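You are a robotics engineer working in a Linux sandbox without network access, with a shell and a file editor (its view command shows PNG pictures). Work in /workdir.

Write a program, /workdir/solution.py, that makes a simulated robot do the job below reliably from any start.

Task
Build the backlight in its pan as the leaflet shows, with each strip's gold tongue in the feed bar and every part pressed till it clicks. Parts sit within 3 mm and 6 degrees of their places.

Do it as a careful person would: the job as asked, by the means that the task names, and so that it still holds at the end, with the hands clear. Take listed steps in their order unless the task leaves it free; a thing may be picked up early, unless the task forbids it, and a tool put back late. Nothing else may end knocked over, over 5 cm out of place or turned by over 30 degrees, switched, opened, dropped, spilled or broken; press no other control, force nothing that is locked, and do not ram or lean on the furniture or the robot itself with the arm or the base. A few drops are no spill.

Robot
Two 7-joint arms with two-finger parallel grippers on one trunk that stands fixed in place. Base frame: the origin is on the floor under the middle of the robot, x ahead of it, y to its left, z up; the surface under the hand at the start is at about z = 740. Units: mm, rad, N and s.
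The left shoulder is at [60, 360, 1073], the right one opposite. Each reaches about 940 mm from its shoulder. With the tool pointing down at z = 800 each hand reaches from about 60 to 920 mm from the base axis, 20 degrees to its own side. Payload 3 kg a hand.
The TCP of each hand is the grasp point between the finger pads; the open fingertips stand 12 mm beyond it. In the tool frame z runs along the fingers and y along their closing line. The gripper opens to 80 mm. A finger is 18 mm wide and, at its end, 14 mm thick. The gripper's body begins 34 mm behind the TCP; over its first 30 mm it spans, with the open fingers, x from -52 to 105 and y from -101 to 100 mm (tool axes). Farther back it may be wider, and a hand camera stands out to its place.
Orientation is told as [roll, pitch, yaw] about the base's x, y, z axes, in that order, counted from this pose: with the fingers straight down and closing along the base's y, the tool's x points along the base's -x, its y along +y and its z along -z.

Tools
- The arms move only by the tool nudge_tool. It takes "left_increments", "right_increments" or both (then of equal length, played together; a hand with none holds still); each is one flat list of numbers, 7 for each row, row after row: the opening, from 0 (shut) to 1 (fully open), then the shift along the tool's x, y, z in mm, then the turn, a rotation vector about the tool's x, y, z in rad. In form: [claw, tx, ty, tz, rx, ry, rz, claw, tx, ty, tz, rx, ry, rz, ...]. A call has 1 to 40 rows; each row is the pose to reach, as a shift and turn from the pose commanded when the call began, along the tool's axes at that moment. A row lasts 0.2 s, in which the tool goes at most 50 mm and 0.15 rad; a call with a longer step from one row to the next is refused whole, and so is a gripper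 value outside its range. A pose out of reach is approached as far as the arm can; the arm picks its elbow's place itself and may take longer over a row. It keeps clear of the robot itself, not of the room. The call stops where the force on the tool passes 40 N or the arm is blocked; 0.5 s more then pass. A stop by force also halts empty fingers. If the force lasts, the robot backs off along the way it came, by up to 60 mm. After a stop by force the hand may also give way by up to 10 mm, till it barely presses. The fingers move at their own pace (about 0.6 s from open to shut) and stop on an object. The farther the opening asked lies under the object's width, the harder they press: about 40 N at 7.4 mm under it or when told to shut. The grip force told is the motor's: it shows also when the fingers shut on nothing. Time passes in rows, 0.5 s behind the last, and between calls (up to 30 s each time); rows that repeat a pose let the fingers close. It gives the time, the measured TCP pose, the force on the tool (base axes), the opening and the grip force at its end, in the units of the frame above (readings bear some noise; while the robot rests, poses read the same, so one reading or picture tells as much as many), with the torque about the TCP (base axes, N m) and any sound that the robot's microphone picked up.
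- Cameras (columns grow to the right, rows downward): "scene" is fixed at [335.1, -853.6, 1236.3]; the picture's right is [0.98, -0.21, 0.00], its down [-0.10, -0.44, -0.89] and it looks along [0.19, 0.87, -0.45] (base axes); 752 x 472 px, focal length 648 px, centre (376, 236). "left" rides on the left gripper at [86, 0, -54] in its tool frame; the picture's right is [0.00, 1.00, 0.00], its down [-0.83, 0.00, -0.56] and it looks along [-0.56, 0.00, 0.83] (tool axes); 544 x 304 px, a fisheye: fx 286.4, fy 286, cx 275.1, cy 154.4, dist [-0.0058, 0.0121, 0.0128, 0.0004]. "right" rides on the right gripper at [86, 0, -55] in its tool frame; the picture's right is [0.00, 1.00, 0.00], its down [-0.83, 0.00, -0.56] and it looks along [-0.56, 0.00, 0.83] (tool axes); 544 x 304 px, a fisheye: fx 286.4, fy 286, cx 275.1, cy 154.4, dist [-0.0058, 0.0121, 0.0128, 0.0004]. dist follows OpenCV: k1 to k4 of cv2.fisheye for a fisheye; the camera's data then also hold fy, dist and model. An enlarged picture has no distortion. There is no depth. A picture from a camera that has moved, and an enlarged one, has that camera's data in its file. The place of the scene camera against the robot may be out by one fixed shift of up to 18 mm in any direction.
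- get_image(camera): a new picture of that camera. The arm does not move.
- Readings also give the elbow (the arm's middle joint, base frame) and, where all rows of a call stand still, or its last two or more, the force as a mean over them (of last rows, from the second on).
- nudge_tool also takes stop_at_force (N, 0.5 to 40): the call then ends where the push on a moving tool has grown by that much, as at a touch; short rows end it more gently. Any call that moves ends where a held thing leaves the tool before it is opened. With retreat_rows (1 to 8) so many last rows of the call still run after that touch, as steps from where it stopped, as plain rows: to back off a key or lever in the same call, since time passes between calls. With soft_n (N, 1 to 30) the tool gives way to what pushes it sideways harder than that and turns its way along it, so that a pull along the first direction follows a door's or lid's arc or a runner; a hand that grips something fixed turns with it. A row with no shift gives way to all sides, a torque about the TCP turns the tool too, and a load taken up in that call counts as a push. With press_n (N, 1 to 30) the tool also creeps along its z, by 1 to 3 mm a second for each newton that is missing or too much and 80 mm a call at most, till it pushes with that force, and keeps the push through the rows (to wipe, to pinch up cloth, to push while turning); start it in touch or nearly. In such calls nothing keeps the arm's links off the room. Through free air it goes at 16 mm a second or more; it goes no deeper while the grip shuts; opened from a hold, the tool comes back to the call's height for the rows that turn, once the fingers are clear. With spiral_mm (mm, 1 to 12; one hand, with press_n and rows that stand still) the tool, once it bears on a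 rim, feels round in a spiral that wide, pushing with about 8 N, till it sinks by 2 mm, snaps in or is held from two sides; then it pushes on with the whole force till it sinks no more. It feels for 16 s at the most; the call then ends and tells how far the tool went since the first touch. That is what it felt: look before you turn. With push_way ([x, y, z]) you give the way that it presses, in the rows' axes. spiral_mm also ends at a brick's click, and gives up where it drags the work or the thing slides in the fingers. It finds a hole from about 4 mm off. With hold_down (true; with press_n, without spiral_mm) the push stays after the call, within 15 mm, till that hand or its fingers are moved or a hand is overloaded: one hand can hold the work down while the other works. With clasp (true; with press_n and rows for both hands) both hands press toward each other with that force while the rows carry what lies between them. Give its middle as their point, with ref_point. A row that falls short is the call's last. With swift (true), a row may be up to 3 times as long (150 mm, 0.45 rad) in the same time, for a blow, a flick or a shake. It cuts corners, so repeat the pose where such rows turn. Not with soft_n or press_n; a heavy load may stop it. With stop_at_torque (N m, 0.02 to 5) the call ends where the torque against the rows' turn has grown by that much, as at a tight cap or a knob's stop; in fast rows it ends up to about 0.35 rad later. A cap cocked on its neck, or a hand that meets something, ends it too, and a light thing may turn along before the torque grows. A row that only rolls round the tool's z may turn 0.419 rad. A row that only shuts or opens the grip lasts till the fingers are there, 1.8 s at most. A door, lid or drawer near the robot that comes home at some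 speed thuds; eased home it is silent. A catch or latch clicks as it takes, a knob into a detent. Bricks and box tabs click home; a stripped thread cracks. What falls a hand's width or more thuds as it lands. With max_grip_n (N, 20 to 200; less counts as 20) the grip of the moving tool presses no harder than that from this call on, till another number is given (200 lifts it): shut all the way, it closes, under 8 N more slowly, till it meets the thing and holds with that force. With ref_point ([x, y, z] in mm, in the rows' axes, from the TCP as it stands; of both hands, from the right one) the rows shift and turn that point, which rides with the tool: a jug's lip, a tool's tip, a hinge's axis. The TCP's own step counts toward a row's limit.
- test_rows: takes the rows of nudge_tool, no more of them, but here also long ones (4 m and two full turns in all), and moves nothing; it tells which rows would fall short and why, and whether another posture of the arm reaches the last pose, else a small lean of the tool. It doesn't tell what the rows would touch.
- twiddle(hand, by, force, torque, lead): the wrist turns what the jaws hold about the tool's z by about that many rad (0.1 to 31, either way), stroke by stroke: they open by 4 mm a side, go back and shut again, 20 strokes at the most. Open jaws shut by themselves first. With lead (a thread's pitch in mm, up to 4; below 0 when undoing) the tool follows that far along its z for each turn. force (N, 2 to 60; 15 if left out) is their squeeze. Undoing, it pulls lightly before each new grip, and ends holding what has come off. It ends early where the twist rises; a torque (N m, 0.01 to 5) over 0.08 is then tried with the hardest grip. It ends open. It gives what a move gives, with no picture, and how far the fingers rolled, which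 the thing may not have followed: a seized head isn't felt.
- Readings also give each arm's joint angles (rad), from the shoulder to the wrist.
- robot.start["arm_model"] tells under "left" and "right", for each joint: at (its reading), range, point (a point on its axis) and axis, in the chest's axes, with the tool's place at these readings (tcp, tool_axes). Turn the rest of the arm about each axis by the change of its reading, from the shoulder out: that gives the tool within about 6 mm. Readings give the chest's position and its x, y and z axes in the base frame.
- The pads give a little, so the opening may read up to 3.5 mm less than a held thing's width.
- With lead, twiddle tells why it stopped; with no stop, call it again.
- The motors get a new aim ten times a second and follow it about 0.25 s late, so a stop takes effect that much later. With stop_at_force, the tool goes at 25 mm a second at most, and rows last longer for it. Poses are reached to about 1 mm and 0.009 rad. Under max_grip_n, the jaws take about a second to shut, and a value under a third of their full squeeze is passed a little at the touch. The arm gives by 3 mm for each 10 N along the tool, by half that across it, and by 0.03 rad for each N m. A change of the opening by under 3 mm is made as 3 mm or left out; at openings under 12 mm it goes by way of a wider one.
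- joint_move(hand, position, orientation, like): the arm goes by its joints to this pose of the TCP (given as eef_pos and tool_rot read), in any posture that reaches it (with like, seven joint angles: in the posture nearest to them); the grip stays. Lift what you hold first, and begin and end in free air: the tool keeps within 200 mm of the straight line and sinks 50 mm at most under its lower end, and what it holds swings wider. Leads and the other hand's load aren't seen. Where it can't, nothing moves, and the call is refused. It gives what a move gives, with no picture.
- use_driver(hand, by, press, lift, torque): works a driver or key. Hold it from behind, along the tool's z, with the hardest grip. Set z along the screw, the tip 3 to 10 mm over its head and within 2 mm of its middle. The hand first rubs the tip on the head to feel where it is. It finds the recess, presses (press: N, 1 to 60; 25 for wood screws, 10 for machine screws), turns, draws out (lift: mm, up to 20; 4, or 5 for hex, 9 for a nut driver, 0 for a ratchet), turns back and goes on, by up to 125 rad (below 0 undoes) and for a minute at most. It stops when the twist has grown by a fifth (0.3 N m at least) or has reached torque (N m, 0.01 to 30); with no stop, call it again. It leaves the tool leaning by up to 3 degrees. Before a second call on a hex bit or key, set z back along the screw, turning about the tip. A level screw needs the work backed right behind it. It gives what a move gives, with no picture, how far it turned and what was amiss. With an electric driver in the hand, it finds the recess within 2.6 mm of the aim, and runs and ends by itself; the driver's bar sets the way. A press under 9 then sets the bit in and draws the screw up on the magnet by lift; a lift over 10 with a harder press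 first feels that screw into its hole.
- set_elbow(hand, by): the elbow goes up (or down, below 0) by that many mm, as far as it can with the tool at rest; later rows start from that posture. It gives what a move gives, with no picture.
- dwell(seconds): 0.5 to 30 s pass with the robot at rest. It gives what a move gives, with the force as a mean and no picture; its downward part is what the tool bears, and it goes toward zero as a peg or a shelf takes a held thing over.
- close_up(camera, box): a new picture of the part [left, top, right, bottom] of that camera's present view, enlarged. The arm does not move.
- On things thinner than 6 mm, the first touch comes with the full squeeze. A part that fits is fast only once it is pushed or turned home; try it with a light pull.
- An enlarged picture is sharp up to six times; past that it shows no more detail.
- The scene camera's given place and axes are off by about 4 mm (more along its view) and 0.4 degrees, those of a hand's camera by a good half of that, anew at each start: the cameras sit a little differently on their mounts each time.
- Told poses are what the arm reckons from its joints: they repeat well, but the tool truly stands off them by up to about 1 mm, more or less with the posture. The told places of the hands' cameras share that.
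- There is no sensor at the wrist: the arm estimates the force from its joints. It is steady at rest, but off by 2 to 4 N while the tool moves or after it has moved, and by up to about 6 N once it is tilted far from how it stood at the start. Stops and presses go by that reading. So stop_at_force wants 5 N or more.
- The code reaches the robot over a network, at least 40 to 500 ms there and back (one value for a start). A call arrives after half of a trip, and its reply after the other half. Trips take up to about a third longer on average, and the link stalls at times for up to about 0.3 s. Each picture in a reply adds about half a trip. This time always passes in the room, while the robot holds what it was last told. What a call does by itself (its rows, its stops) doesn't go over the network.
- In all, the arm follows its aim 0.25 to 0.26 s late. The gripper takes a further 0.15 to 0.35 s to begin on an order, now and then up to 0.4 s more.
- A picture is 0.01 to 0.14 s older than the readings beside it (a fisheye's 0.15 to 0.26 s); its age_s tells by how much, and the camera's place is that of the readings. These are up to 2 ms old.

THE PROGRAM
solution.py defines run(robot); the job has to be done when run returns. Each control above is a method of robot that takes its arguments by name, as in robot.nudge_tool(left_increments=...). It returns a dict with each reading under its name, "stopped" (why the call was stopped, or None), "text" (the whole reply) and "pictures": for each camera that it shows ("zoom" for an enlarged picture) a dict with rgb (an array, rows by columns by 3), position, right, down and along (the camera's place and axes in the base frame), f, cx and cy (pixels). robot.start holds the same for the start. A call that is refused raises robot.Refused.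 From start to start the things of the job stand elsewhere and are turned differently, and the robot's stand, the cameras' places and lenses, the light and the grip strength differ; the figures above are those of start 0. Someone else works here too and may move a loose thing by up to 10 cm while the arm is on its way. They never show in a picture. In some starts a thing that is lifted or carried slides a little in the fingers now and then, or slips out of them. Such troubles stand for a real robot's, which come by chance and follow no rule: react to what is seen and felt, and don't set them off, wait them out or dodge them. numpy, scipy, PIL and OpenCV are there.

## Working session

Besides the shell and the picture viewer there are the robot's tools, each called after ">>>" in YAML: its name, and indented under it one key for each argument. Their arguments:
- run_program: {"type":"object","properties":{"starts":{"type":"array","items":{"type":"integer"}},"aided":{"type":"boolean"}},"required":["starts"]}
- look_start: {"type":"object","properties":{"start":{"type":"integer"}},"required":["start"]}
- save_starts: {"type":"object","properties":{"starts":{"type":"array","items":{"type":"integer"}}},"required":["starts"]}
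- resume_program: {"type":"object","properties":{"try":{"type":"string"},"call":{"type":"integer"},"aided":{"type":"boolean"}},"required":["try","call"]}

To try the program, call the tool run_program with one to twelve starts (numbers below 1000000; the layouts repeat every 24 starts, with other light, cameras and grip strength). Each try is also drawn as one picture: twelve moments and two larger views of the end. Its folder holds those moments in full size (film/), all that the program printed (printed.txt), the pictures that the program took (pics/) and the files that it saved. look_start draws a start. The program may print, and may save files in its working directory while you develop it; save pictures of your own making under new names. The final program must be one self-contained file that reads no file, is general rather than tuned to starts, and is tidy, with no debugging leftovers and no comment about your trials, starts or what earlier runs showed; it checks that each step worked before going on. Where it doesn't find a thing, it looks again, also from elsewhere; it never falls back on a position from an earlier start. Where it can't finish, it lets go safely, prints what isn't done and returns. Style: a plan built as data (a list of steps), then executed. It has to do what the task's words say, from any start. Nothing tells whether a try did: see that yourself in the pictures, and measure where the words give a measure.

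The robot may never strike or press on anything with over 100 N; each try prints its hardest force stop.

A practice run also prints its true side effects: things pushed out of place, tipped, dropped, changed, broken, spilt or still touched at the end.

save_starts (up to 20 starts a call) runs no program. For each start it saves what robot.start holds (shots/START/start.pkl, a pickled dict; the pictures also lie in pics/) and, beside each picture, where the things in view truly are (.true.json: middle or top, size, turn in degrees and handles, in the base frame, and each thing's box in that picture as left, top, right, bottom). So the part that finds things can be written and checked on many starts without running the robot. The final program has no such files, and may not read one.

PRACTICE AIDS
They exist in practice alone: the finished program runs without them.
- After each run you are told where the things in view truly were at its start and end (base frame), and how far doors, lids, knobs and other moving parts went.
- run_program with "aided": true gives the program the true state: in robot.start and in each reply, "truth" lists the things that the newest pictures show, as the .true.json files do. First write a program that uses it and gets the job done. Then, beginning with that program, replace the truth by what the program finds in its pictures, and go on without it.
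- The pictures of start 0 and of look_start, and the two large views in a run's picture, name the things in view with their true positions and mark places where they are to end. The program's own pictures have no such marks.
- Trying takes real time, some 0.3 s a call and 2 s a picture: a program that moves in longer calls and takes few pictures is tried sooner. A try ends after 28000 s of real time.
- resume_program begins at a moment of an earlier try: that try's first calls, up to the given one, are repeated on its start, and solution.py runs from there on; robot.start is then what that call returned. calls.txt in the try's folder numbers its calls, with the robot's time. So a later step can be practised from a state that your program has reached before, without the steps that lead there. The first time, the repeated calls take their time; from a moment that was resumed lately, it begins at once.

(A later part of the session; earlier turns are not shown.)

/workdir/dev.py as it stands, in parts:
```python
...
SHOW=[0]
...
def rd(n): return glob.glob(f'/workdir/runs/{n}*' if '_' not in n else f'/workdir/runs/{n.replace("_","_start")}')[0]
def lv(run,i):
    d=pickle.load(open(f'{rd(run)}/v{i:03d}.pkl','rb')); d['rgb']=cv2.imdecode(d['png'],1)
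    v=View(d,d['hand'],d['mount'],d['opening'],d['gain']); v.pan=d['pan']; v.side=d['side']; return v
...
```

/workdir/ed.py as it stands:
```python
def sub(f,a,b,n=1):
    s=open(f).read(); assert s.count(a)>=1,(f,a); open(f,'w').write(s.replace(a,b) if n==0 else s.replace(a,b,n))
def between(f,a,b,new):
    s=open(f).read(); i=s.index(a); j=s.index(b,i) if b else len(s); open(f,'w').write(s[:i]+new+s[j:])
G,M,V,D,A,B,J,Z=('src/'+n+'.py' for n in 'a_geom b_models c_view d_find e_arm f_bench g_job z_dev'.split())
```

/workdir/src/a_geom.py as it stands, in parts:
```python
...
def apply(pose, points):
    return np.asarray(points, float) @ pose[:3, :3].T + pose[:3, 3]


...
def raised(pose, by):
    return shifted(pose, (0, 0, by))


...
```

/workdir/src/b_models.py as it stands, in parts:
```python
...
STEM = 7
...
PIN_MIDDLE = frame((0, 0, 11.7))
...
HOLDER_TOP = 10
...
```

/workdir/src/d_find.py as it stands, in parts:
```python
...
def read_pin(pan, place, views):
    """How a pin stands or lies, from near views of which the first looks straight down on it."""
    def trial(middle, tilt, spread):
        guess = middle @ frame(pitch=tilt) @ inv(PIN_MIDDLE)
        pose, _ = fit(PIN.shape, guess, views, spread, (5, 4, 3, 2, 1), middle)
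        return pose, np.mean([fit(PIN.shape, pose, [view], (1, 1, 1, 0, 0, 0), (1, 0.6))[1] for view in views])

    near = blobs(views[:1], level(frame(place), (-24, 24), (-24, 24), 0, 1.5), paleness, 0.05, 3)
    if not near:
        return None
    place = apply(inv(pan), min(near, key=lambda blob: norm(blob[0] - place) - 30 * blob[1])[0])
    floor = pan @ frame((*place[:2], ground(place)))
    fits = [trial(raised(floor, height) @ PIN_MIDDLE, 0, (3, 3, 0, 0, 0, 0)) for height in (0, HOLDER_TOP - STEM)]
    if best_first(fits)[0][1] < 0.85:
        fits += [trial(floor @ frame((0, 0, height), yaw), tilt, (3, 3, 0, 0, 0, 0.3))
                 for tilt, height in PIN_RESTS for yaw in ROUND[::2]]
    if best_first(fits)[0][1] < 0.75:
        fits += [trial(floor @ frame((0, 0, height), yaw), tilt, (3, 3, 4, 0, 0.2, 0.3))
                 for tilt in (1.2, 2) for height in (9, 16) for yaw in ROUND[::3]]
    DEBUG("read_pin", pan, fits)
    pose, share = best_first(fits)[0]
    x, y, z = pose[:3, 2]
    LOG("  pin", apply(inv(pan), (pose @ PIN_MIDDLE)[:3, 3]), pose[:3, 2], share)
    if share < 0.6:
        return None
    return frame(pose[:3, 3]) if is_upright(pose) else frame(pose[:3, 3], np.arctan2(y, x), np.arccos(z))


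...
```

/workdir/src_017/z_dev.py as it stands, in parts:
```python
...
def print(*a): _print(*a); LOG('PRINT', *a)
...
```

```bash
cd /workdir && cat lg.sh ctx.sh dev.py sh.py t10.py; ls; ls runs 2>/dev/null | tail -15
```

```text
#!/bin/bash
# lg.sh run_start from to
sed -n "$2,$3p" runs/${1/_/_start}/log.txt | grep -v "EVENT nudge_tool None stopped" | cut -c1-${4:-150} | sed 's/  */ /g; s/\[ /[/g; s/ \]/]/g; s/ of the pan//; s/-0\. /0 /g; s/-0\.\]/0]/g'
#!/bin/bash
# ctx.sh run nth_print before after
n=$(grep -n PRINT runs/${1/_/_start}/log.txt | sed -n "$2p" | cut -d: -f1)
./lg.sh $1 $((n-$3)) $((n+${4:-0})) ${5:-140} | grep -vE "parked|untangled"
import glob,pickle,time
exec(''.join(open(f).read() for f in sorted(glob.glob('/workdir/src/[a-y]_*.py'))))
from vis import load,sheet
np.set_printoptions(precision=2,suppress=True,linewidth=200)
def told(p): T=np.eye(4); T[:3]=np.column_stack([p['right'],p['down'],p['along'],p['position']]); return T
def readpose(r,h): return frame(r[h+'_eef_pos'],*r[h+'_tool_rot'][::-1])
def tmount(s,h):
    d=pickle.load(open(f'/workdir/shots/{s}/start.pkl','rb')); return inv(readpose(d,h))@told(d['pictures'][h])
def mkview(p,h,tm,mount=None): return View(p,readpose(p['read'],h),tm if mount is None else mount,p['read'][h+'_gripper_width'],1)
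def draw(view,items,k=1,crop=False):
    im=cv2.resize(np.clip(255*(view.rgb/255)**.8,0,255).astype(np.uint8),None,fx=k,fy=k,interpolation=cv2.INTER_CUBIC); U=[]
    for pose,shape in items:
        T=inv(view.camera)@pose; e=Edges(view,T,shape,.6); ok=(e.weight>.3)&(abs(e.misses(T))<3)
        for u,o in zip(view.pixels(apply(T,e.points)),ok):
            u=(u+.5)*k-.5; U.append(u); cv2.circle(im,tuple(np.rint(u).astype(int)),1 if k>1 else 0,(0,255,255) if o else (255,0,0),-1)
    if crop and U:
        a=np.maximum(np.min(U,0)-25,0).astype(int); b=(np.max(U,0)+25).astype(int); im=im[a[1]:b[1],a[0]:b[0]]
    return im[::-1,::-1].copy()

NOM=np.array([[0,0.827,0.5622,-85.62],[1,0,0,0],[0,0.5622,-0.827,54.16],[0,0,0,1]])
def six(E): return np.r_[E[:3,3],Rotation.from_matrix(E[:3,:3]).as_rotvec()*1e3]
def LOG(*a): print(*[np.round(x, 2) if isinstance(x, (float, np.floating, np.ndarray, list)) else x for x in a])
SHOW=[0]
def DEBUG(name,pan,found):
    if SHOW[0]: print(name,(lambda t:' '.join(t.split()).replace('[ ','['))(' | '.join(f"{(inv(pan)@p)[:3,3].round().astype(int)} {np.degrees(angles(p)).round().astype(int)} {s:.2f}" for p,s in sorted(found,key=lambda r:-r[1])[:SHOW[0]])))
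def rd(n): return glob.glob(f'/workdir/runs/{n}*' if '_' not in n else f'/workdir/runs/{n.replace("_","_start")}')[0]
def lv(run,i):
    d=pickle.load(open(f'{rd(run)}/v{i:03d}.pkl','rb')); d['rgb']=cv2.imdecode(d['png'],1)
    v=View(d,d['hand'],d['mount'],d['opening'],d['gain']); v.pan=d['pan']; v.side=d['side']; return v
def show(run,ids,cols=4,size=450):
    ims=[]
    for i in ids:
        im=draw(lv(run,i),[]); cv2.putText(im,str(i),(5,25),0,.8,(255,255,0),2); ims.append(im)
    sheet(ims,cols,'/workdir/pics/a.png',size)
from dev import *
import sys
ims=[]
for a in sys.argv[3:]:
    s,i=a.split(':')
    im=draw(lv(s,int(i)),[]); cv2.putText(im,a,(5,25),0,.8,(255,255,0),2); ims.append(im)
sheet(ims,int(sys.argv[1]),'/workdir/pics/a.png',int(sys.argv[2]))
from dev import *
import sys
class Fake:
    class Refused(Exception): pass
    def __init__(s,n): s.start=pickle.load(open(f'shots/{n}/start.pkl','rb'))
    def test_rows(s,**k): return {'text':'every row is in reach'}
def mk(r,ids=range(10,20),done=0):
    j=Job(Fake(int(r.split('_')[1])%24),PLAN); V=[lv(r,i) for i in ids]; j.pan=V[0].pan; j.done=PLAN[:done]
    it=iter(V); j.view_from=lambda *a: next(it); j.travel=lambda *a,**k:None
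    for a in j.arms: a.untangle=lambda:None
    j.survey(); return j
if __name__=='__main__':
  for r in sys.argv[1:]:
    j=mk(r)
    for st in PLAN:
        t=time.time(); P=j.parts(PIN) if st.kind is PIN else j.next_parts(st.kind)
        if st is PLAN[9]:
            for xyz,h,tilt in (((-144.8,-28.5,6.5),.4,PI/2),((-215.5,-225.8,-5.5),2.14,PI/2),((-219.6,-134,-5.5),3.12,PI/2),((-185,-199,8.2),1,2.34),((4,-76,9.5),3.1,PI/2),((50,-67,11),-1.57,2.34),((-104.6,-100,6.5),1.57,PI/2),((-175,240,6.5),0.2,PI/2)):
                P[0].pose=j.pan@frame(xyz,h,tilt)@inv(PIN_MIDDLE); j.pick_up=j.set_down=j.let_go=lambda *a:None; j.lay_down=lambda:print('   relay',end=' ')
                t=time.time(); j.stand_up(P); print(round(time.time()-t,1))
            j.loose.remove(P[0]); continue
        c=j.choose(P,functools.partial(seats_for,st.kind,j.pan@st.seat)); c.part.pose=c.goal; j.loose.remove(c.part); j.done.append(st)
        if time.time()-t>1.5: print(time.time()-t)
__pycache__
base.py
build.sh
cal.pkl
cal0.py
ctx.sh
dev.py
dims.py
ed.py
lg.sh
p_survey.py
pics
q.py
runs
sh.py
shots
solution.py
src
src_014
src_016
src_017
start0
stats.py
sweep.py
t1.py
t10.py
t11.py
t12.py
t13.py
t14.py
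t2.py
t3.py
t4.py
t5.py
t6.py
t7.py
t8.py
t9.py
tt.py
vis.py
x_drop.py
x_pins.py
017_start3
017_start8
017_start9
018_start101
018_start104
018_start105
018_start106
018_start107
018_start109
018_start110
018_start114
018_start119
018_start96
018_start98
018_start99
```

```bash
cd /workdir && ./ctx.sh 018_106 1 14 16 | cut -c1-200; echo ------; ./ctx.sh 018_107 1 12 16 | cut -c1-200
```

```text
[v47 c314] option 24.75 right [-6.7 16.05] [-141.56 -25.69 13.2 -2.48 0] [-145. -260.5 13.2 -1.57 0.]
[v47 c315] right hand would fall short: row 4, 5 (row 4: joint 7 at its end (1 is at the shoulder); short by 2.0 mm and 0.122 rad; anoth
[v47 c316] right hand would fall short: row 4, 5 (row 4: joint 7 at its end (1 is at the shoulder); short by 2.0 mm and 0.122 rad; anoth
[v47 c316] option 26.2 right [-6.7 11.7] [-145.09 -28.47 13.2 3.02 0] [-145. -265. 13.2 -1.57 0.]
[v48 c320] pre [0. -0.27 0.71 0. 0. 0] 0.98
[v48 c328] at [0.01 -0.15 0.12 2. -2. 3.68]
[v48 c329] gripped 14.3 [0.01 -0.21 0. 0. 0 0]
[v50 c342] pin [-145.29 -265.18 6.5] [-0.49 0.87 0.] 0.96
[v50 c342] option 12.42 right [-9.56 14.47] [-146.66 -262.77 16.06 2.09 0.75] [-168.6 -214.71 22.3 -1.05 -0.42]
[v51 c346] pre [0. 0.06 0.7 0. 0. 0.] 0.78
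[v51 c356] at [0.33 0.03 0.67 5.81 7. -1.94]
[v51 c357] gripped 12.0 [0.03 -0.06 0.03 0 -1. 0.]
[v52 c361] hold [-0.32 0 -0.3 0 0. 0] 0.68
[v52 c361] holder [0. 0. 0.] 0.0 0.4
[v52 c365] PRINT support pin at (-48, -85): the right arm does not get to its goal
[v52 c366] PRINT support pin at (-48, -85): the right arm was stopped in row 5 (right hand): the arm was blocked (arm near the ro
[v52 c367] PRINT support pin at (-48, -85): the right arm was stopped in row 2 (right hand): the arm was blocked (arm near the ro
[v52 c368] PRINT support pin at (-48, -85): the right arm was stopped in row 3 (right hand): the arm was blocked (arm near the ro
[v52 c369] PRINT support pin at (-48, -85): the right arm was stopped in row 3 (right hand): the arm was blocked (arm near the ro
[v52 c370] PRINT support pin at (-48, -85): the right arm was stopped in row 2 (right hand): the arm was blocked (arm near the ro
[v52 c371] PRINT the right arm was stopped in row 3 (right hand): the arm was blocked (arm near the robot's body); the commanded pose is now
[v52 c372] PRINT the right arm was stopped in row 3 (right hand): the arm was blocked (arm near the robot's body); the commanded pose is now
------
[v37 c189] pin [-194.77 -213.77 11.7] [0. 0. 1.] 0.99
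[v39 c193] pin [-169.57 -284.69 11.7] [0. 0. 1.] 1.0
[v39 c193] option 2.03 right [0. 20.5] [-127.96 -18.56 20.5 0. 0] [48. 75. 25.3 0 0]
[v40 c196] pre [-0.56 0.21 0. 0. 0. 0.] 0.92
[v40 c206] at [0.37 -0.03 0.62 -3. -3. 0]
[v40 c207] gripped 11.8 [0. -0.06 0. 0 1. 0.]
[v41 c210] hold [0 0. -0.09 0 0 0.] 0.67
[v41 c210] pan [-1.49 0.42 -0.23 0. 0. -0.59] 0.61
[v41 c215] down 1.74 [-0.38 -0.22 1.74 -1.02 0.02 -6.69] 5
[v41 c220] press 24 1.05 [1.18 0.52] 0 [-0.7 1.7 3.2]
[v41 c222] press 30 -0.15 [2.08 1.02] 0 [-5.5 -2. 24.5]
[v41 c224] press 35 0.05 [2.18 1.22] 0 [-6.4 -3. 24.1]
[v41 c225] PRINT support pin at (48, 75): the support pin did not click home
[v51 c246] pan [0.33 -0.09 0. 0. 0. 1.57] 0.67
[v51 c246] survey rail(3,-288,0) rail(3,-242,0) pin(48,75,5) pin(-147,104,0) pin(-168,-286,0) pin(-188,-64,0) pin(-192,-216,-18) 5
[v51 c246] support pin at (48, 75)
[v53 c251] pin [46.97 74.37 17.7] [0. 0. 1.] 0.98
[v55 c255] pin [-147.15 104.47 6.5] [-0.35 0.94 0.] 0.95
[v57 c259] pin [-188.11 -63.81 11.7] [0. 0. 1.] 1.0
[v59 c263] pin [-193.77 -213.73 11.7] [0. 0. 1.] 0.98
[v61 c267] pin [-168.81 -284.82 11.7] [0. 0. 1.] 1.0
[v61 c267] option 1.81 right [-2.36 21.34] [44.6 74.37 27.34 0. -0.3] [45.64 75. 26.14 0 -0.3]
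[v62 c270] pre [0.61 0.34 0. 0. 0. 0.] 0.56
[v62 c273] at [0.4 0.41 0.06 1.18 1. 3.82]
[v62 c274] gripped 11.8 [-0.13 0.42 -0.07 0 0. 0.]
[v63 c277] hold [0.05 0. 0.16 0. 0. 0.] 0.72
[v63 c277] pan [-0.34 -0.21 -0.1 0. 0. -0.42] 0.58
```

```bash
cd /workdir && ./ctx.sh 018_107 1 -15 26 | cut -c1-200; sed -n '218,226p' runs/018_start107/calls.txt | cut -c1-260; grep -h "press" runs/018_start*/log.txt | awk '$4!=24' | cut -c1-110 | sed 's/  */ /g'
```

```text
218 420.3 s nudge_tool
219 421.9 s nudge_tool
220 428.2 s nudge_tool
221 429.0 s nudge_tool
222 435.2 s nudge_tool
223 436.5 s nudge_tool
224 442.7 s nudge_tool
225 444.0 s nudge_tool
226 447.2 s nudge_tool
[v44 c253] press 30 -0.67 [1.91 1.09] 1 [-3.5 -3.6 20.6]
[v46 c284] press 30 -0.69 [2.02 0.85] 1 [-4.3 -3.2 22.6]
[v41 c222] press 30 -0.15 [2.08 1.02] 0 [-5.5 -2. 24.5]
[v41 c224] press 35 0.05 [2.18 1.22] 0 [-6.4 -3. 24.1]
[v41 c218] press 30 -1.73 [ 1.21 -0.04] 1 [-7.2 -3.6 21. ]
[v45 c273] press 30 -1.42 [1.15 1.25] 1 [-4.4 -0.2 22. ]
[v47 c299] press 30 -1.31 [0.6 1.68] 1 [-4. -2. 25.5]
[v56 c381] press 30 -1.23 [0.87 1.09] 1 [-5.2 -3.4 27.3]
[v41 c215] press 30 0.22 [ 2.03 -0.92] 0 [-7.5 2.9 24.3]
[v41 c217] press 35 -0.28 [ 2.33 -0.93] 1 [-5.5 3.1 24.7]
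[v53 c345] press 30 4.79 [ 0.92 -1.32] 0 [ 0.1 -2.4 4.4]
[v53 c347] press 35 4.89 [ 0.21 -0.92] 0 [-1.7 -3.2 7. ]
[v49 c299] press 30 0.75 [0.91 0.57] 1 [-0.5 1.8 2.8]
[v86 c534] press 30 4.39 [ 1.22 -1.13] 0 [-1. -4.6 3.1]
[v86 c537] press 35 4.09 [ 0.62 -2.04] 0 [-0.8 -4.1 3.3]
[v41 c218] press 30 -0.56 [1.86 0.94] 1 [-6.4 -5.4 22.3]
[v36 c171] press 30 6.87 [ 0.26 -0.61] 0 [1.5 0.4 2. ]
[v36 c173] press 35 6.87 [ 0.66 -0.51] 0 [1.5 0. 1.2]./ctx.sh: line 4: n--15: arithmetic syntax error in expression (error token is "15")
```

```bash
cd /workdir && n=$(grep -n PRINT runs/018_start107/log.txt | head -1 | cut -d: -f1); ./lg.sh 018_107 $((n+14)) $((n+30)); echo; grep -h "press" runs/018_start{107,101,104}/log.txt | cut -c1-110 | sed 's/  */ /g'
```

```text
[v62 c274] gripped 11.8 [-0.13 0.42 -0.07 0 0. 0.]
[v63 c277] hold [0.05 0. 0.16 0. 0. 0.] 0.72
[v63 c277] pan [-0.34 -0.21 -0.1 0. 0. -0.42] 0.58
[v63 c283] down 1.17 [0.55 0.55 1.06 0.05 1. 0.15] 5
[v63 c288] press 24 -0.38 [1.01 0.74] 1 [1.7 1.8 3.4]
[v63 c289] support pin at (48, -85)
[v63 c289] option 0.47 right [0. 20.5] [-187.71 -63.7 20.5 0. 0] [48. -85. 25.3 0 0]
[v64 c292] pre [-0.16 -0.06 0. 0. 0. 0.] 0.93
[v64 c299] at [-0.26 0.52 -0.18 -2. 0. 0.]
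[v64 c300] gripped 11.8 [0.1 0.51 0.1 0. 0. 0.]
[v65 c303] hold [0. 0 0.34 0. 0. 0.] 0.73
[v65 c303] pan [0.15 0.14 -0.04 0. 0. -0.43] 0.63
[v65 c304] down 1.28 [-0.09 -0.02 1.28 0. 0 1.59] 6
[v65 c309] press 24 -0.44 [1.45 0.5] 1 [1.5 -0.6 3.3]
[v65 c310] support pin at (0, -5)
[v65 c310] option 0.57 right [0. 20.5] [-193.41 -213.86 20.5 0. 0] [0. -5. 25.3 0 0]
[v66 c313] pre [-0.34 0.08 0. 0. 0. 0.] 0.93

[v21 c65] press 24 0.17 [ 0.64 -1.29] 1 [ 0.1 0.5 -0.7]
[v23 c87] press 24 0.67 [ 0.69 -0.95] 1 [2.1 0.3 2.4]
[v25 c111] press 24 0.63 [0.16 0.75] 1 [ 0.4 -0.5 0.9]
[v27 c140] press 24 0.23 [0.52 1.07] 1 [-1.5 0.5 2. ]
[v29 c171] press 24 0.38 [ 0.08 -0.1 ] 1 [-1.2 0.6 0.9]
[v41 c220] press 24 1.05 [1.18 0.52] 0 [-0.7 1.7 3.2]
[v41 c222] press 30 -0.15 [2.08 1.02] 0 [-5.5 -2. 24.5]
[v41 c224] press 35 0.05 [2.18 1.22] 0 [-6.4 -3. 24.1]
[v63 c288] press 24 -0.38 [1.01 0.74] 1 [1.7 1.8 3.4]
[v65 c309] press 24 -0.44 [1.45 0.5 ] 1 [ 1.5 -0.6 3.3]
[v67 c330] press 24 -0.34 [0.95 0.53] 1 [-0.8 -0.3 1.1]
[v71 c362] press 24 -0.36 [1.11 0.17] 1 [ 1. -0.2 3.5]
[v77 c413] press 24 -0.34 [ 0.87 -0.08] 1 [1.2 0.7 3.7]
[v79 c437] press 24 -0.52 [ 0.1 -0.78] 1 [-0.5 0.1 0.5]
[v81 c470] press 24 -0.76 [ 0.18 -0.42] 1 [0.6 0. 3.2]
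[v22 c86] press 24 -0.05 [0.04 1.22] 1 [ 0.7 -1.5 1.6]
[v24 c116] press 24 0.54 [ 0.15 -1.34] 1 [ 1.5 -1.1 3.8]
[v26 c137] press 24 0.95 [-0.23 0.49] 1 [-1.2 0.4 1.8]
[v28 c159] press 24 1.11 [ 0.16 -0.25] 1 [0.2 0. 1.1]
[v30 c190] press 24 0.47 [0.73 0.02] 1 [-1.3 0.2 3.1]
[v44 c250] press 24 1.23 [1.31 0.99] 0 [ 0.8 -0.8 2. ]
[v44 c253] press 30 -0.67 [1.91 1.09] 1 [-3.5 -3.6 20.6]
[v46 c281] press 24 0.91 [1.02 0.25] 0 [ 0.5 -1.9 2.6]
[v46 c284] press 30 -0.69 [2.02 0.85] 1 [-4.3 -3.2 22.6]
[v48 c311] press 24 -0.16 [ 1.06 -0.24] 1 [2.2 0.7 0.1]
[v52 c345] press 24 -0.17 [0.67 0.56] 1 [ 1.5 1.3 -0.5]
[v54 c370] press 24 -0.13 [0.72 0.17] 1 [ 1.3 -1.1 1.4]
[v56 c393] press 24 -0.88 [-0.37 -0.16] 1 [ 2.8 -1.4 -0.2]
[v58 c419] press 24 -0.59 [-0.68 -0.37] 1 [ 1.2 -0.7 2.3]
[v21 c70] press 24 0.01 [0.41 0.86] 1 [-1. -0.1 1.5]
[v23 c95] press 24 0.48 [-0.33 -0.01] 1 [0.8 0. 2.4]
[v25 c120] press 24 0.1 [-0.02 0.25] 1 [ 1.7 -0.5 2.9]
[v27 c145] press 24 0.42 [-0.3 -0.38] 1 [ 0.9 -0.9 3.1]
[v29 c177] press 24 0.46 [ 0.18 -0.21] 1 [ 0.2 -1.2 3.1]
[v41 c223] press 24 -0.26 [1.35 0.09] 1 [ 1. -1.7 3.5]
[v43 c245] press 24 -0.29 [0.8 0.35] 1 [0.5 0. 3.5]
[v45 c266] press 24 -0.45 [0.36 0.49] 1 [-0.7 1. 5.1]
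[v47 c291] press 24 -0.51 [0.54 0.59] 1 [-0.8 -1.5 3.9]
[v49 c315] press 24 -0.37 [0.64 0.97] 1 [-1.2 -0.3 3.9]
[v51 c335] press 24 -0.85 [0.46 0.4 ] 1 [-1. -1.2 0.5]
[v54 c367] press 24 -0.49 [0.39 0.05] 1 [-0.5 -0.8 2.7]
```

```bash
cd /workdir && grep -l "left the tool" runs/*/printed.txt runs/*/log.txt 2>/dev/null; grep -h "left the tool" runs/*/printed.txt | cut -c1-220; ls runs | wc -l; for f in runs/01[4-8]*/log.txt; do awk -v f=$f '/ hold /{gsub(/[\[\]]/," "); if (($4>1.5||$4<-1.5||$6>1.5||$6<-1.5||$8>25||$8<-25)) print f, step, $0} /of the pan$/{step=$3" "$4" "$6$7}' $f; done | sed 's/  */ /g; s/runs.//; s/.log.txt//' | cut -c1-130 | head -40
```

```text
runs/014_start9/printed.txt
runs/015_start8/printed.txt
runs/018_start99/printed.txt
runs/014_start9/log.txt
runs/015_start8/log.txt
runs/018_start99/log.txt
light strip at (72, -2) of the pan: the left arm was stopped: stopped in row 7 (left hand): the held thing left the tool; the commanded pose is now the measured one
light strip at (24, -2) of the pan: the left arm was stopped: stopped in row 8 (left hand): the held thing left the tool; the commanded pose is now the measured one
<run_path>.Trouble: the right arm was stopped: stopped in row 7 (right hand): the held thing left the tool; the commanded pose is now the measured one
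light strip at (24, -2) of the pan: the right arm was stopped in row 7 (right hand): the held thing left the tool; the commanded pose is now the measured one
69
014_start10 feed bar (0,126) v17 c43 hold 0.6 0.01 -2.23 0.33 -2.51 5.57 0.77
014_start2 feed bar (0,126) v17 c43 hold 0.46 -0.05 -1.9 -0.68 -4.63 1.17 0.7
014_start2 support pin (48,75) v29 c147 hold 1.53 -0.08 0.37 -0.18 -0.77 -0. 1.0
016_start29 support pin (-48,-85) v75 c353 hold 2.28 -0.29 -0.74 -5.47 -11.51 0. 0.8
016_start29 end rail (0,152) v77 c374 hold 3. 0.08 -0.64 -0.11 0.93 0.21 0.78
016_start29 end rail (0,152) v78 c379 hold -2.84 -0.02 0.75 -0.52 11.61 -0.25 0.9
016_start29 end rail (0,-152) v80 c398 hold 4.29 -0.11 -0.79 0.06 12.43 -0.26 0.75
016_start29 end rail (0,-152) v81 c402 hold -4.03 -0.03 0.91 0.26 11.98 0.28 0.87
016_start33 support pin (-48,-85) v49 c259 hold 1.63 -0.02 0.6 8.82 -13.86 0. 0.98
016_start33 end rail (0,-152) v53 c300 hold 0.15 -0.2 -0.62 0.67 27.23 0.29 0.75
016_start34 light strip (-24,-2) v27 c112 hold 0.1 0.02 -0.38 0.24 56.38 -0.26 0.84
016_start34 support pin (0,-5) v54 c240 hold 4.99 0.21 -3.2 5.62 -16.4 -0. 0.83
016_start34 support pin (-48,75) v121 c456 hold 1.86 0.01 -0.47 -5.18 66.31 -0. 0.93
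016_start34 support pin (-48,75) v125 c473 hold 0.22 -0.02 -1.69 2.05 -19.05 0. 1.0
016_start35 support pin (-48,-85) v65 c298 hold 3.78 0.01 -3.55 -0.12 -24.71 -0. 0.82
016_start35 support pin (-48,-85) v67 c310 hold -1.55 0. -0.78 1.13 -113.69 -0.07 0.8
016_start35 support pin (-48,-85) v68 c314 hold 0.32 0. 0.58 -0.43 59.64 -0. 0.9
016_start35 support pin (-48,-85) v84 c371 hold 0.97 0.01 -0.07 -2.55 131.17 -0.15 0.87
016_start37 support pin (48,75) v93 c353 hold 1.99 -0.01 1.14 -6.23 16.07 0. 0.82
016_start37 support pin (48,75) v109 c400 hold 1.63 -0.12 0.37 -1.61 19.02 0. 0.98
016_start41 end rail (0,-152) v53 c300 hold 3.28 -0.16 0.16 0.24 -3.61 -0.64 0.78
016_start41 end rail (0,-152) v54 c307 hold -3.12 -0. 0.06 0.56 41.38 0.4 0.86
016_start43 support pin (48,75) v33 c163 hold 2.18 -0.08 -0.65 -3.92 -26.95 0. 0.76
016_start43 support pin (48,-85) v37 c187 hold 1.52 -0.03 -0.61 -0.01 -6.86 0. 1.0
016_start43 support pin (-48,75) v45 c241 hold 1.64 -0.04 -0.13 -0.47 -12.7 -0. 1.0
016_start43 support pin (-48,-85) v49 c262 hold 2.33 0.15 -0.28 4.91 -15.74 0. 0.76
016_start45 support pin (-48,-85) v51 c267 hold 1.61 0.04 0.34 -1.08 -5.58 -0. 1.0
016_start50 support pin (-48,-85) v58 c304 hold 0.99 -0.07 -1.34 -3.17 -30.21 -0. 1.0
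016_start50 support pin (-48,-85) v77 c379 hold 1.02 -0.04 -2.02 -4.45 -92.04 0.27 0.93
016_start50 support pin (-48,-85) v84 c416 hold 0.84 -0.08 -0.26 1.65 73.62 0.1 0.84
016_start72 support pin (48,-85) v51 c229 hold 1.64 -0.14 -0.21 -0.17 -6.44 -0. 1.0
016_start72 support pin (0,-5) v55 c253 hold 1.51 -0.15 0.52 -1.14 -10.93 -0. 0.94
016_start72 support pin (-48,-85) v66 c327 hold 1.49 0.05 -0.87 -1.68 -43.94 0. 0.97
017_start10 support pin (-48,75) v76 c302 hold -0. 0. 1.97 0. 0. -0. 0.44
017_start18 support pin (48,75) v84 c223 hold -0. -0. 1.58 -0. 0. 0. 0.86
017_start18 support pin (48,-85) v171 c603 hold 0.01 0. 2.02 -0. 0. -0. 0.43
017_start18 support pin (-48,75) v241 c972 hold -0. 0. 2.44 0. -0. 0. 0.31
017_start18 support pin (-48,-85) v300 c1216 hold 0.01 0.02 2.3 -0. 0. 0. 0.36
017_start8 support pin (-48,75) v149 c632 hold 0.01 -0.01 3.09 -0. 0. -0. 0.55
018_start101 feed bar (0,126) v21 c58 hold 0.39 0.08 1.69 -1.34 -4.04 -1.7 0.71
```

```bash
cd /workdir && export OMP_NUM_THREADS=1 OPENBLAS_NUM_THREADS=1; ./ctx.sh 018_119 1 26 22 | grep -vE " pan " | cut -c1-140; python3 sh.py 4 380 018_119:52 018_119:53 018_119:54 018_119:55
```

```text
[v51 c326] support pin at (-48, 75)
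[v51 c326] option 1.31 right [0. 20.5] [-152.05 -279.73 23.5 0.79 0] [-48. 75. 25.3 -0.01 0]
[v52 c329] pre [-1. -2.18 0. 0. 0. 0.] 0.69
[v52 c333] at [0.26 -0.23 0.6 -9. -1.99 -1.41]
[v52 c334] gripped 11.6 [-0.35 -0.11 -0.1 0 0. 0.]
[v53 c337] hold [0 0.01 -0.6 0. 0 0.] 0.54
[v53 c342] down 10.0 [0.55 0.39 10. -10. 2.02 -1.35] 8
[v54 c344] hold [0. 0 0.02 0 0 0.] 0.56
[v54 c349] down 10.02 [1.56 0.4 10.03 -3. 5. 0.26] 8
[v55 c351] hold [0. 0 0.01 0 0. 0] 0.56
[v55 c356] down 7.92 [-1.84 0.47 7.93 -10. 1.99 0.95] 8
[v56 c358] hold [0 0.01 -1.05 0 0 0.] 0.49
[v56 c360] down 8.89 [1.93 0.02 8.89 2. -1.02 1.89] 8
[v57 c362] hold [0. 0 0.14 0 0. 0.] 0.48
[v57 c367] down 5.18 [-2.72 -0.38 5.18 1.98 -0.95 -6.34] 8
[v58 c369] hold [0. 0 0.11 0 0. 0] 0.58
[v58 c374] down 7.99 [-0.38 1.18 7.99 -2. 5.97 2.57] 8
[v59 c376] hold [0 0. -0.34 0 0. 0] 0.4
[v59 c378] down 6.15 [-0.35 -0.52 6.15 2.01 -1.03 4.21] 8
[v59 c379] PRINT support pin at (-48, 75): the support pin does not go into its seat
[v69 c411] survey rail(1,-287,0) rail(-62,-223,0) pin(-148,-266,0) pin(-172,-153,0) 5
[v69 c411] support pin at (-48, 75)
[v71 c416] pin [-172.65 -152.01 11.7] [0. 0. 1.] 1.0
[v73 c420] pin [-147.16 -267.65 6.5] [0.7 0.72 0.] 0.98
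[v73 c420] option 0.89 right [0. 20.5] [-172.65 -152.01 20.5 1.83 0] [-48. 75. 25.3 0. 0]
[v74 c423] pre [0.4 -1.11 0. 0. 0. 0.] 0.96
[v74 c433] at [0.17 0.07 0. -3.01 4.99 3.41]
[v74 c434] gripped 12.0 [-0.05 -0.15 0.1 0 0. 0]
[v75 c437] hold [-0.01 -0.01 1.7 0. 0 0] 0.56
[v75 c439] down 5.73 [-0.44 0.01 5.73 0.01 4.01 -2.05] 8
[v76 c441] hold [0. 0. -0.18 0. 0. 0.] 0.78
[v76 c446] down 7.42 [1.1 0.24 7.42 0.01 4.01 -1.91] 8
[v77 c448] hold [0. 0. -0.14 0 0. 0.] 0.74
[v77 c450] down 2.12 [-1.02 0.15 2.12 0.01 2.01 -1.72] 8
[v77 c455] press 24 0.45 [0.26 0.77] 1 [0.4 -1. 4.6]
[v77 c456] support pin at (-48, -85)
```

View /workdir/pics/a.png

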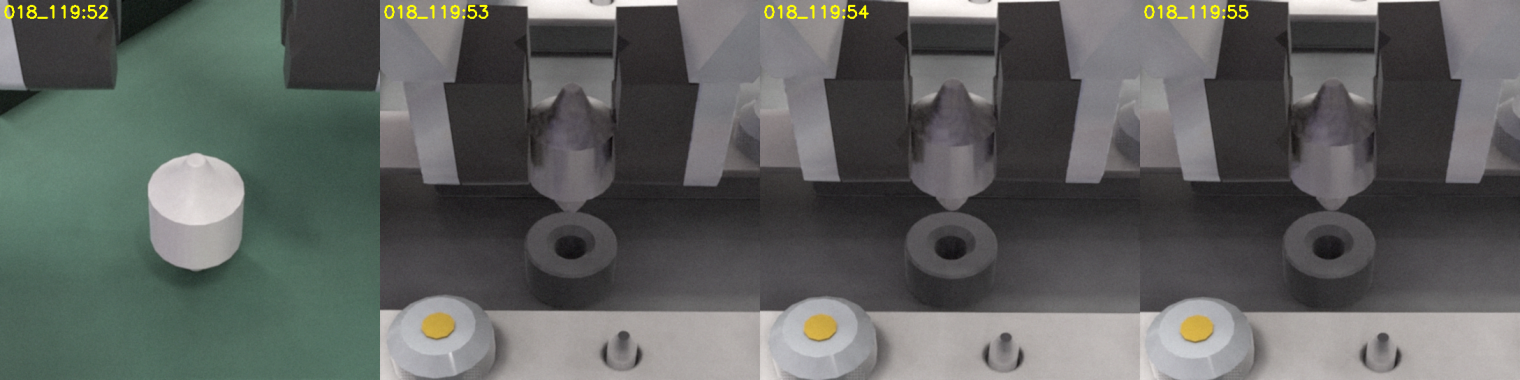

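```bash
cd /workdir && export OMP_NUM_THREADS=1 OPENBLAS_NUM_THREADS=1; grep "  pin \[" runs/018_start119/log.txt | head -6| sed 's/  */ /g'; grep -h "  pin \[" runs/018_start*/log.txt | sed 's/[][]/ /g' | awk '$9>0.95{print $6}' | sort | uniq -c; cat > t15.py <<'E'
from dev import *
import sys,re
SHOW[0]=3
for r in sys.argv[1:]:
  for l in open(rd(r)+'/log.txt'):
    m=re.match(r'\[v(\d+) .*  pin \[([^\]]*)\]',l)
    if m:
        i=int(m[1]); V=[lv(r,i-1),lv(r,i)]; p=apply(V[0].pan,[float(x) for x in m[2].split()])
        print(r,i,end=' '); read_pin(V[0].pan,p,V)
E
python3 t15.py 018_119 | grep read_pin; grep -h "pin at" -A8 runs/018_start*/log.txt | grep " down " | awk '{print int($4)}' | sort -n | uniq -c
```

```text
[v31 c192] pin [-135.22 50.46 11.7 ] [0. 0. 1.] 0.98
[v33 c196] pin [-173.18 -153.4 11.7 ] [0. 0. 1.] 1.0
[v35 c200] pin [-201.11 -176.26 11.7 ] [0. 0. 1.] 0.99
[v37 c204] pin [-197.79 -271.79 11.7 ] [0. 0. 1.] 0.98
[v39 c208] pin [-154.94 -277.69 14.7 ] [0. 0. 1.] 1.0
[v71 c416] pin [-172.65 -152.01 11.7 ] [0. 0. 1.] 1.0
     54 11.7
      8 14.7
      1 17.7
018_119 31 read_pin [-135 50 0] [0 0 0] 0.97 | [-136 51 3] [0 0 0] 0.70
018_119 33 read_pin [-173 -153 0] [0 0 0] 1.00 | [-173 -153 3] [0 0 0] 0.67
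018_119 35 read_pin [-201 -176 0] [0 0 0] 0.99 | [-201 -176 3] [0 0 0] 0.70
018_119 37 read_pin [-198 -272 0] [0 0 0] 0.99 | [-198 -271 3] [0 0 0] 0.67
018_119 39 read_pin [-155 -278 3] [0 0 0] 1.00 | [-155 -278 0] [0 0 0] 0.99
018_119 71 read_pin [-173 -152 0] [0 0 0] 1.00 | [-173 -152 3] [0 0 0] 0.71
018_119 73 read_pin [-155 -276 6] [46 90 0] 0.98 | [-155 -276 6] [46 90 0] 0.98 | [-139 -260 6] [-135 90 0] 0.67
018_119 81 read_pin [-167 -173 3] [0 0 0] 0.99 | [-167 -173 0] [0 0 0] 0.78
      7 0
     21 1
      4 3
      5 4
      1 5
      1 7
      1 10
```

```bash
cd /workdir && export OMP_NUM_THREADS=1 OPENBLAS_NUM_THREADS=1; cp -r src src_018; python3 - <<'E'
from ed import *
sub(D,'''    fits = [trial(raised(floor, height) @ PIN_MIDDLE, 0, (3, 3, 0, 0, 0, 0)) for height in (0, HOLDER_TOP - STEM)]''',
'''    fits = [trial(raised(floor, height) @ PIN_MIDDLE, 0, (3, 3, 1, 0, 0, 0)) for height in (0, HOLDER_TOP - STEM)]''')
E
sed -i 's/SHOW\[0\]=3/SHOW[0]=0/; s/print(r,i,end=. .)/print(r,i,m[2].split()[2],end=" ")/' t15.py
(python3 t15.py 018_{96,98,106,109,104,114} > /tmp/a.txt & python3 t15.py 018_{105,107,110,101,119} > /tmp/b.txt; wait); cat /tmp/a.txt /tmp/b.txt | sed 's/[][]/ /g' | awk '{if($1!=r){printf "\n%s:",$1; r=$1}; printf " %s>%.1f(%.2f%s)",$3,$7,$11,($10>0.95?"":" L")}'
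```

```text
018_96: 11.7>11.1(1.00) 11.7>10.7(1.00) 11.7>11.2(0.98) 8.2>8.2(0.93 L) 11.7>11.1(1.00) 8.2>8.2(0.97 L) 8.2>8.2(0.98 L) 6.5>6.5(0.81 L) 14.7>13.9(0.96)
018_98: 11.7>11.1(1.00) -5.5>-5.5(0.96 L) 11.7>11.2(0.98) 11.7>11.9(1.00) 6.5>6.5(0.83 L) 14.7>14.3(0.99) 6.5>6.5(0.96 L) 6.5>6.5(0.87 L) 14.7>14.0(0.99)
018_106: 11.7>11.4(1.00) 6.5>6.5(0.94 L) 11.7>10.8(1.00) 11.7>11.6(0.98) 11.7>11.4(1.00) 6.5>6.5(0.96 L)
018_109: 11.7>10.8(1.00) 11.7>10.9(1.00) -5.5>-5.5(0.87 L) 11.7>11.6(1.00) 11.7>12.3(1.00) 6.5>6.5(0.87 L) 14.7>14.2(0.98)
018_104: 11.7>11.6(1.00) 11.7>10.9(0.98) 11.7>11.1(1.00) 11.7>10.0(0.94) 11.7>11.8(0.99)
018_114: 11.7>11.5(1.00) 11.7>11.3(1.00) 11.7>11.3(1.00) 11.7>11.7(0.75) 11.7>10.9(0.94)
018_105: 11.7>10.7(1.00) 11.7>11.2(1.00) 11.7>10.9(1.00) 11.7>10.7(1.00) 11.7>10.7(1.00) 11.7>11.1(1.00) 11.7>11.1(1.00)
018_107: 11.7>11.0(0.98) 11.7>11.2(1.00) 14.7>14.4(0.66) 11.7>10.9(1.00) 11.7>11.3(1.00) 17.7>17.9(0.98) 6.5>6.5(0.95 L) 11.7>11.2(1.00) 11.7>11.4(0.99) 11.7>11.5(1.00) 14.7>14.3(0.99)
018_110: 11.7>11.3(0.98) 11.7>11.6(1.00) 11.7>11.5(0.98) 11.7>11.7(1.00) 11.7>11.0(1.00)
018_101: 11.7>11.5(0.97) 11.7>11.4(1.00) 11.7>11.2(1.00) 11.7>11.5(1.00) 11.7>11.5(1.00)
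018_119: 11.7>11.1(0.98) 11.7>11.2(1.00) 11.7>11.4(0.99) 11.7>11.5(1.00) 14.7>11.7(1.00) 11.7>11.6(1.00) 6.5>6.5(0.98 L) 14.7>13.9(0.99)
```

```bash
cd /workdir && export OMP_NUM_THREADS=1 OPENBLAS_NUM_THREADS=1; grep -hE " 0\.(66|75)$" /tmp/a.txt /tmp/b.txt; grep "  pin \[" runs/018_start107/log.txt | head -5 | sed 's/  */ /g'; a=$(grep -hE " 0\.66$" /tmp/b.txt | awk '{print $2}'); b=$(grep -hE " 0\.75$" /tmp/a.txt | awk '{print $2}'); python3 sh.py 4 380 018_107:$((a-1)) 018_107:$a 018_114:$((b-1)) 018_114:$b
```

```text
018_114 37 11.7   pin [-166.2  -259.39   11.69] [0. 0. 1.] 0.75
018_107 35 14.7   pin [-136.26   54.3    14.44] [0. 0. 1.] 0.66
[v31 c177] pin [-127.96 -18.56 11.7 ] [0. 0. 1.] 0.98
[v33 c181] pin [-189.09 -63.7 11.7 ] [0. 0. 1.] 1.0
[v35 c185] pin [-136.3 54.3 14.7] [0. 0. 1.] 0.62
[v37 c189] pin [-194.77 -213.77 11.7 ] [0. 0. 1.] 0.99
[v39 c193] pin [-169.57 -284.69 11.7 ] [0. 0. 1.] 1.0
```

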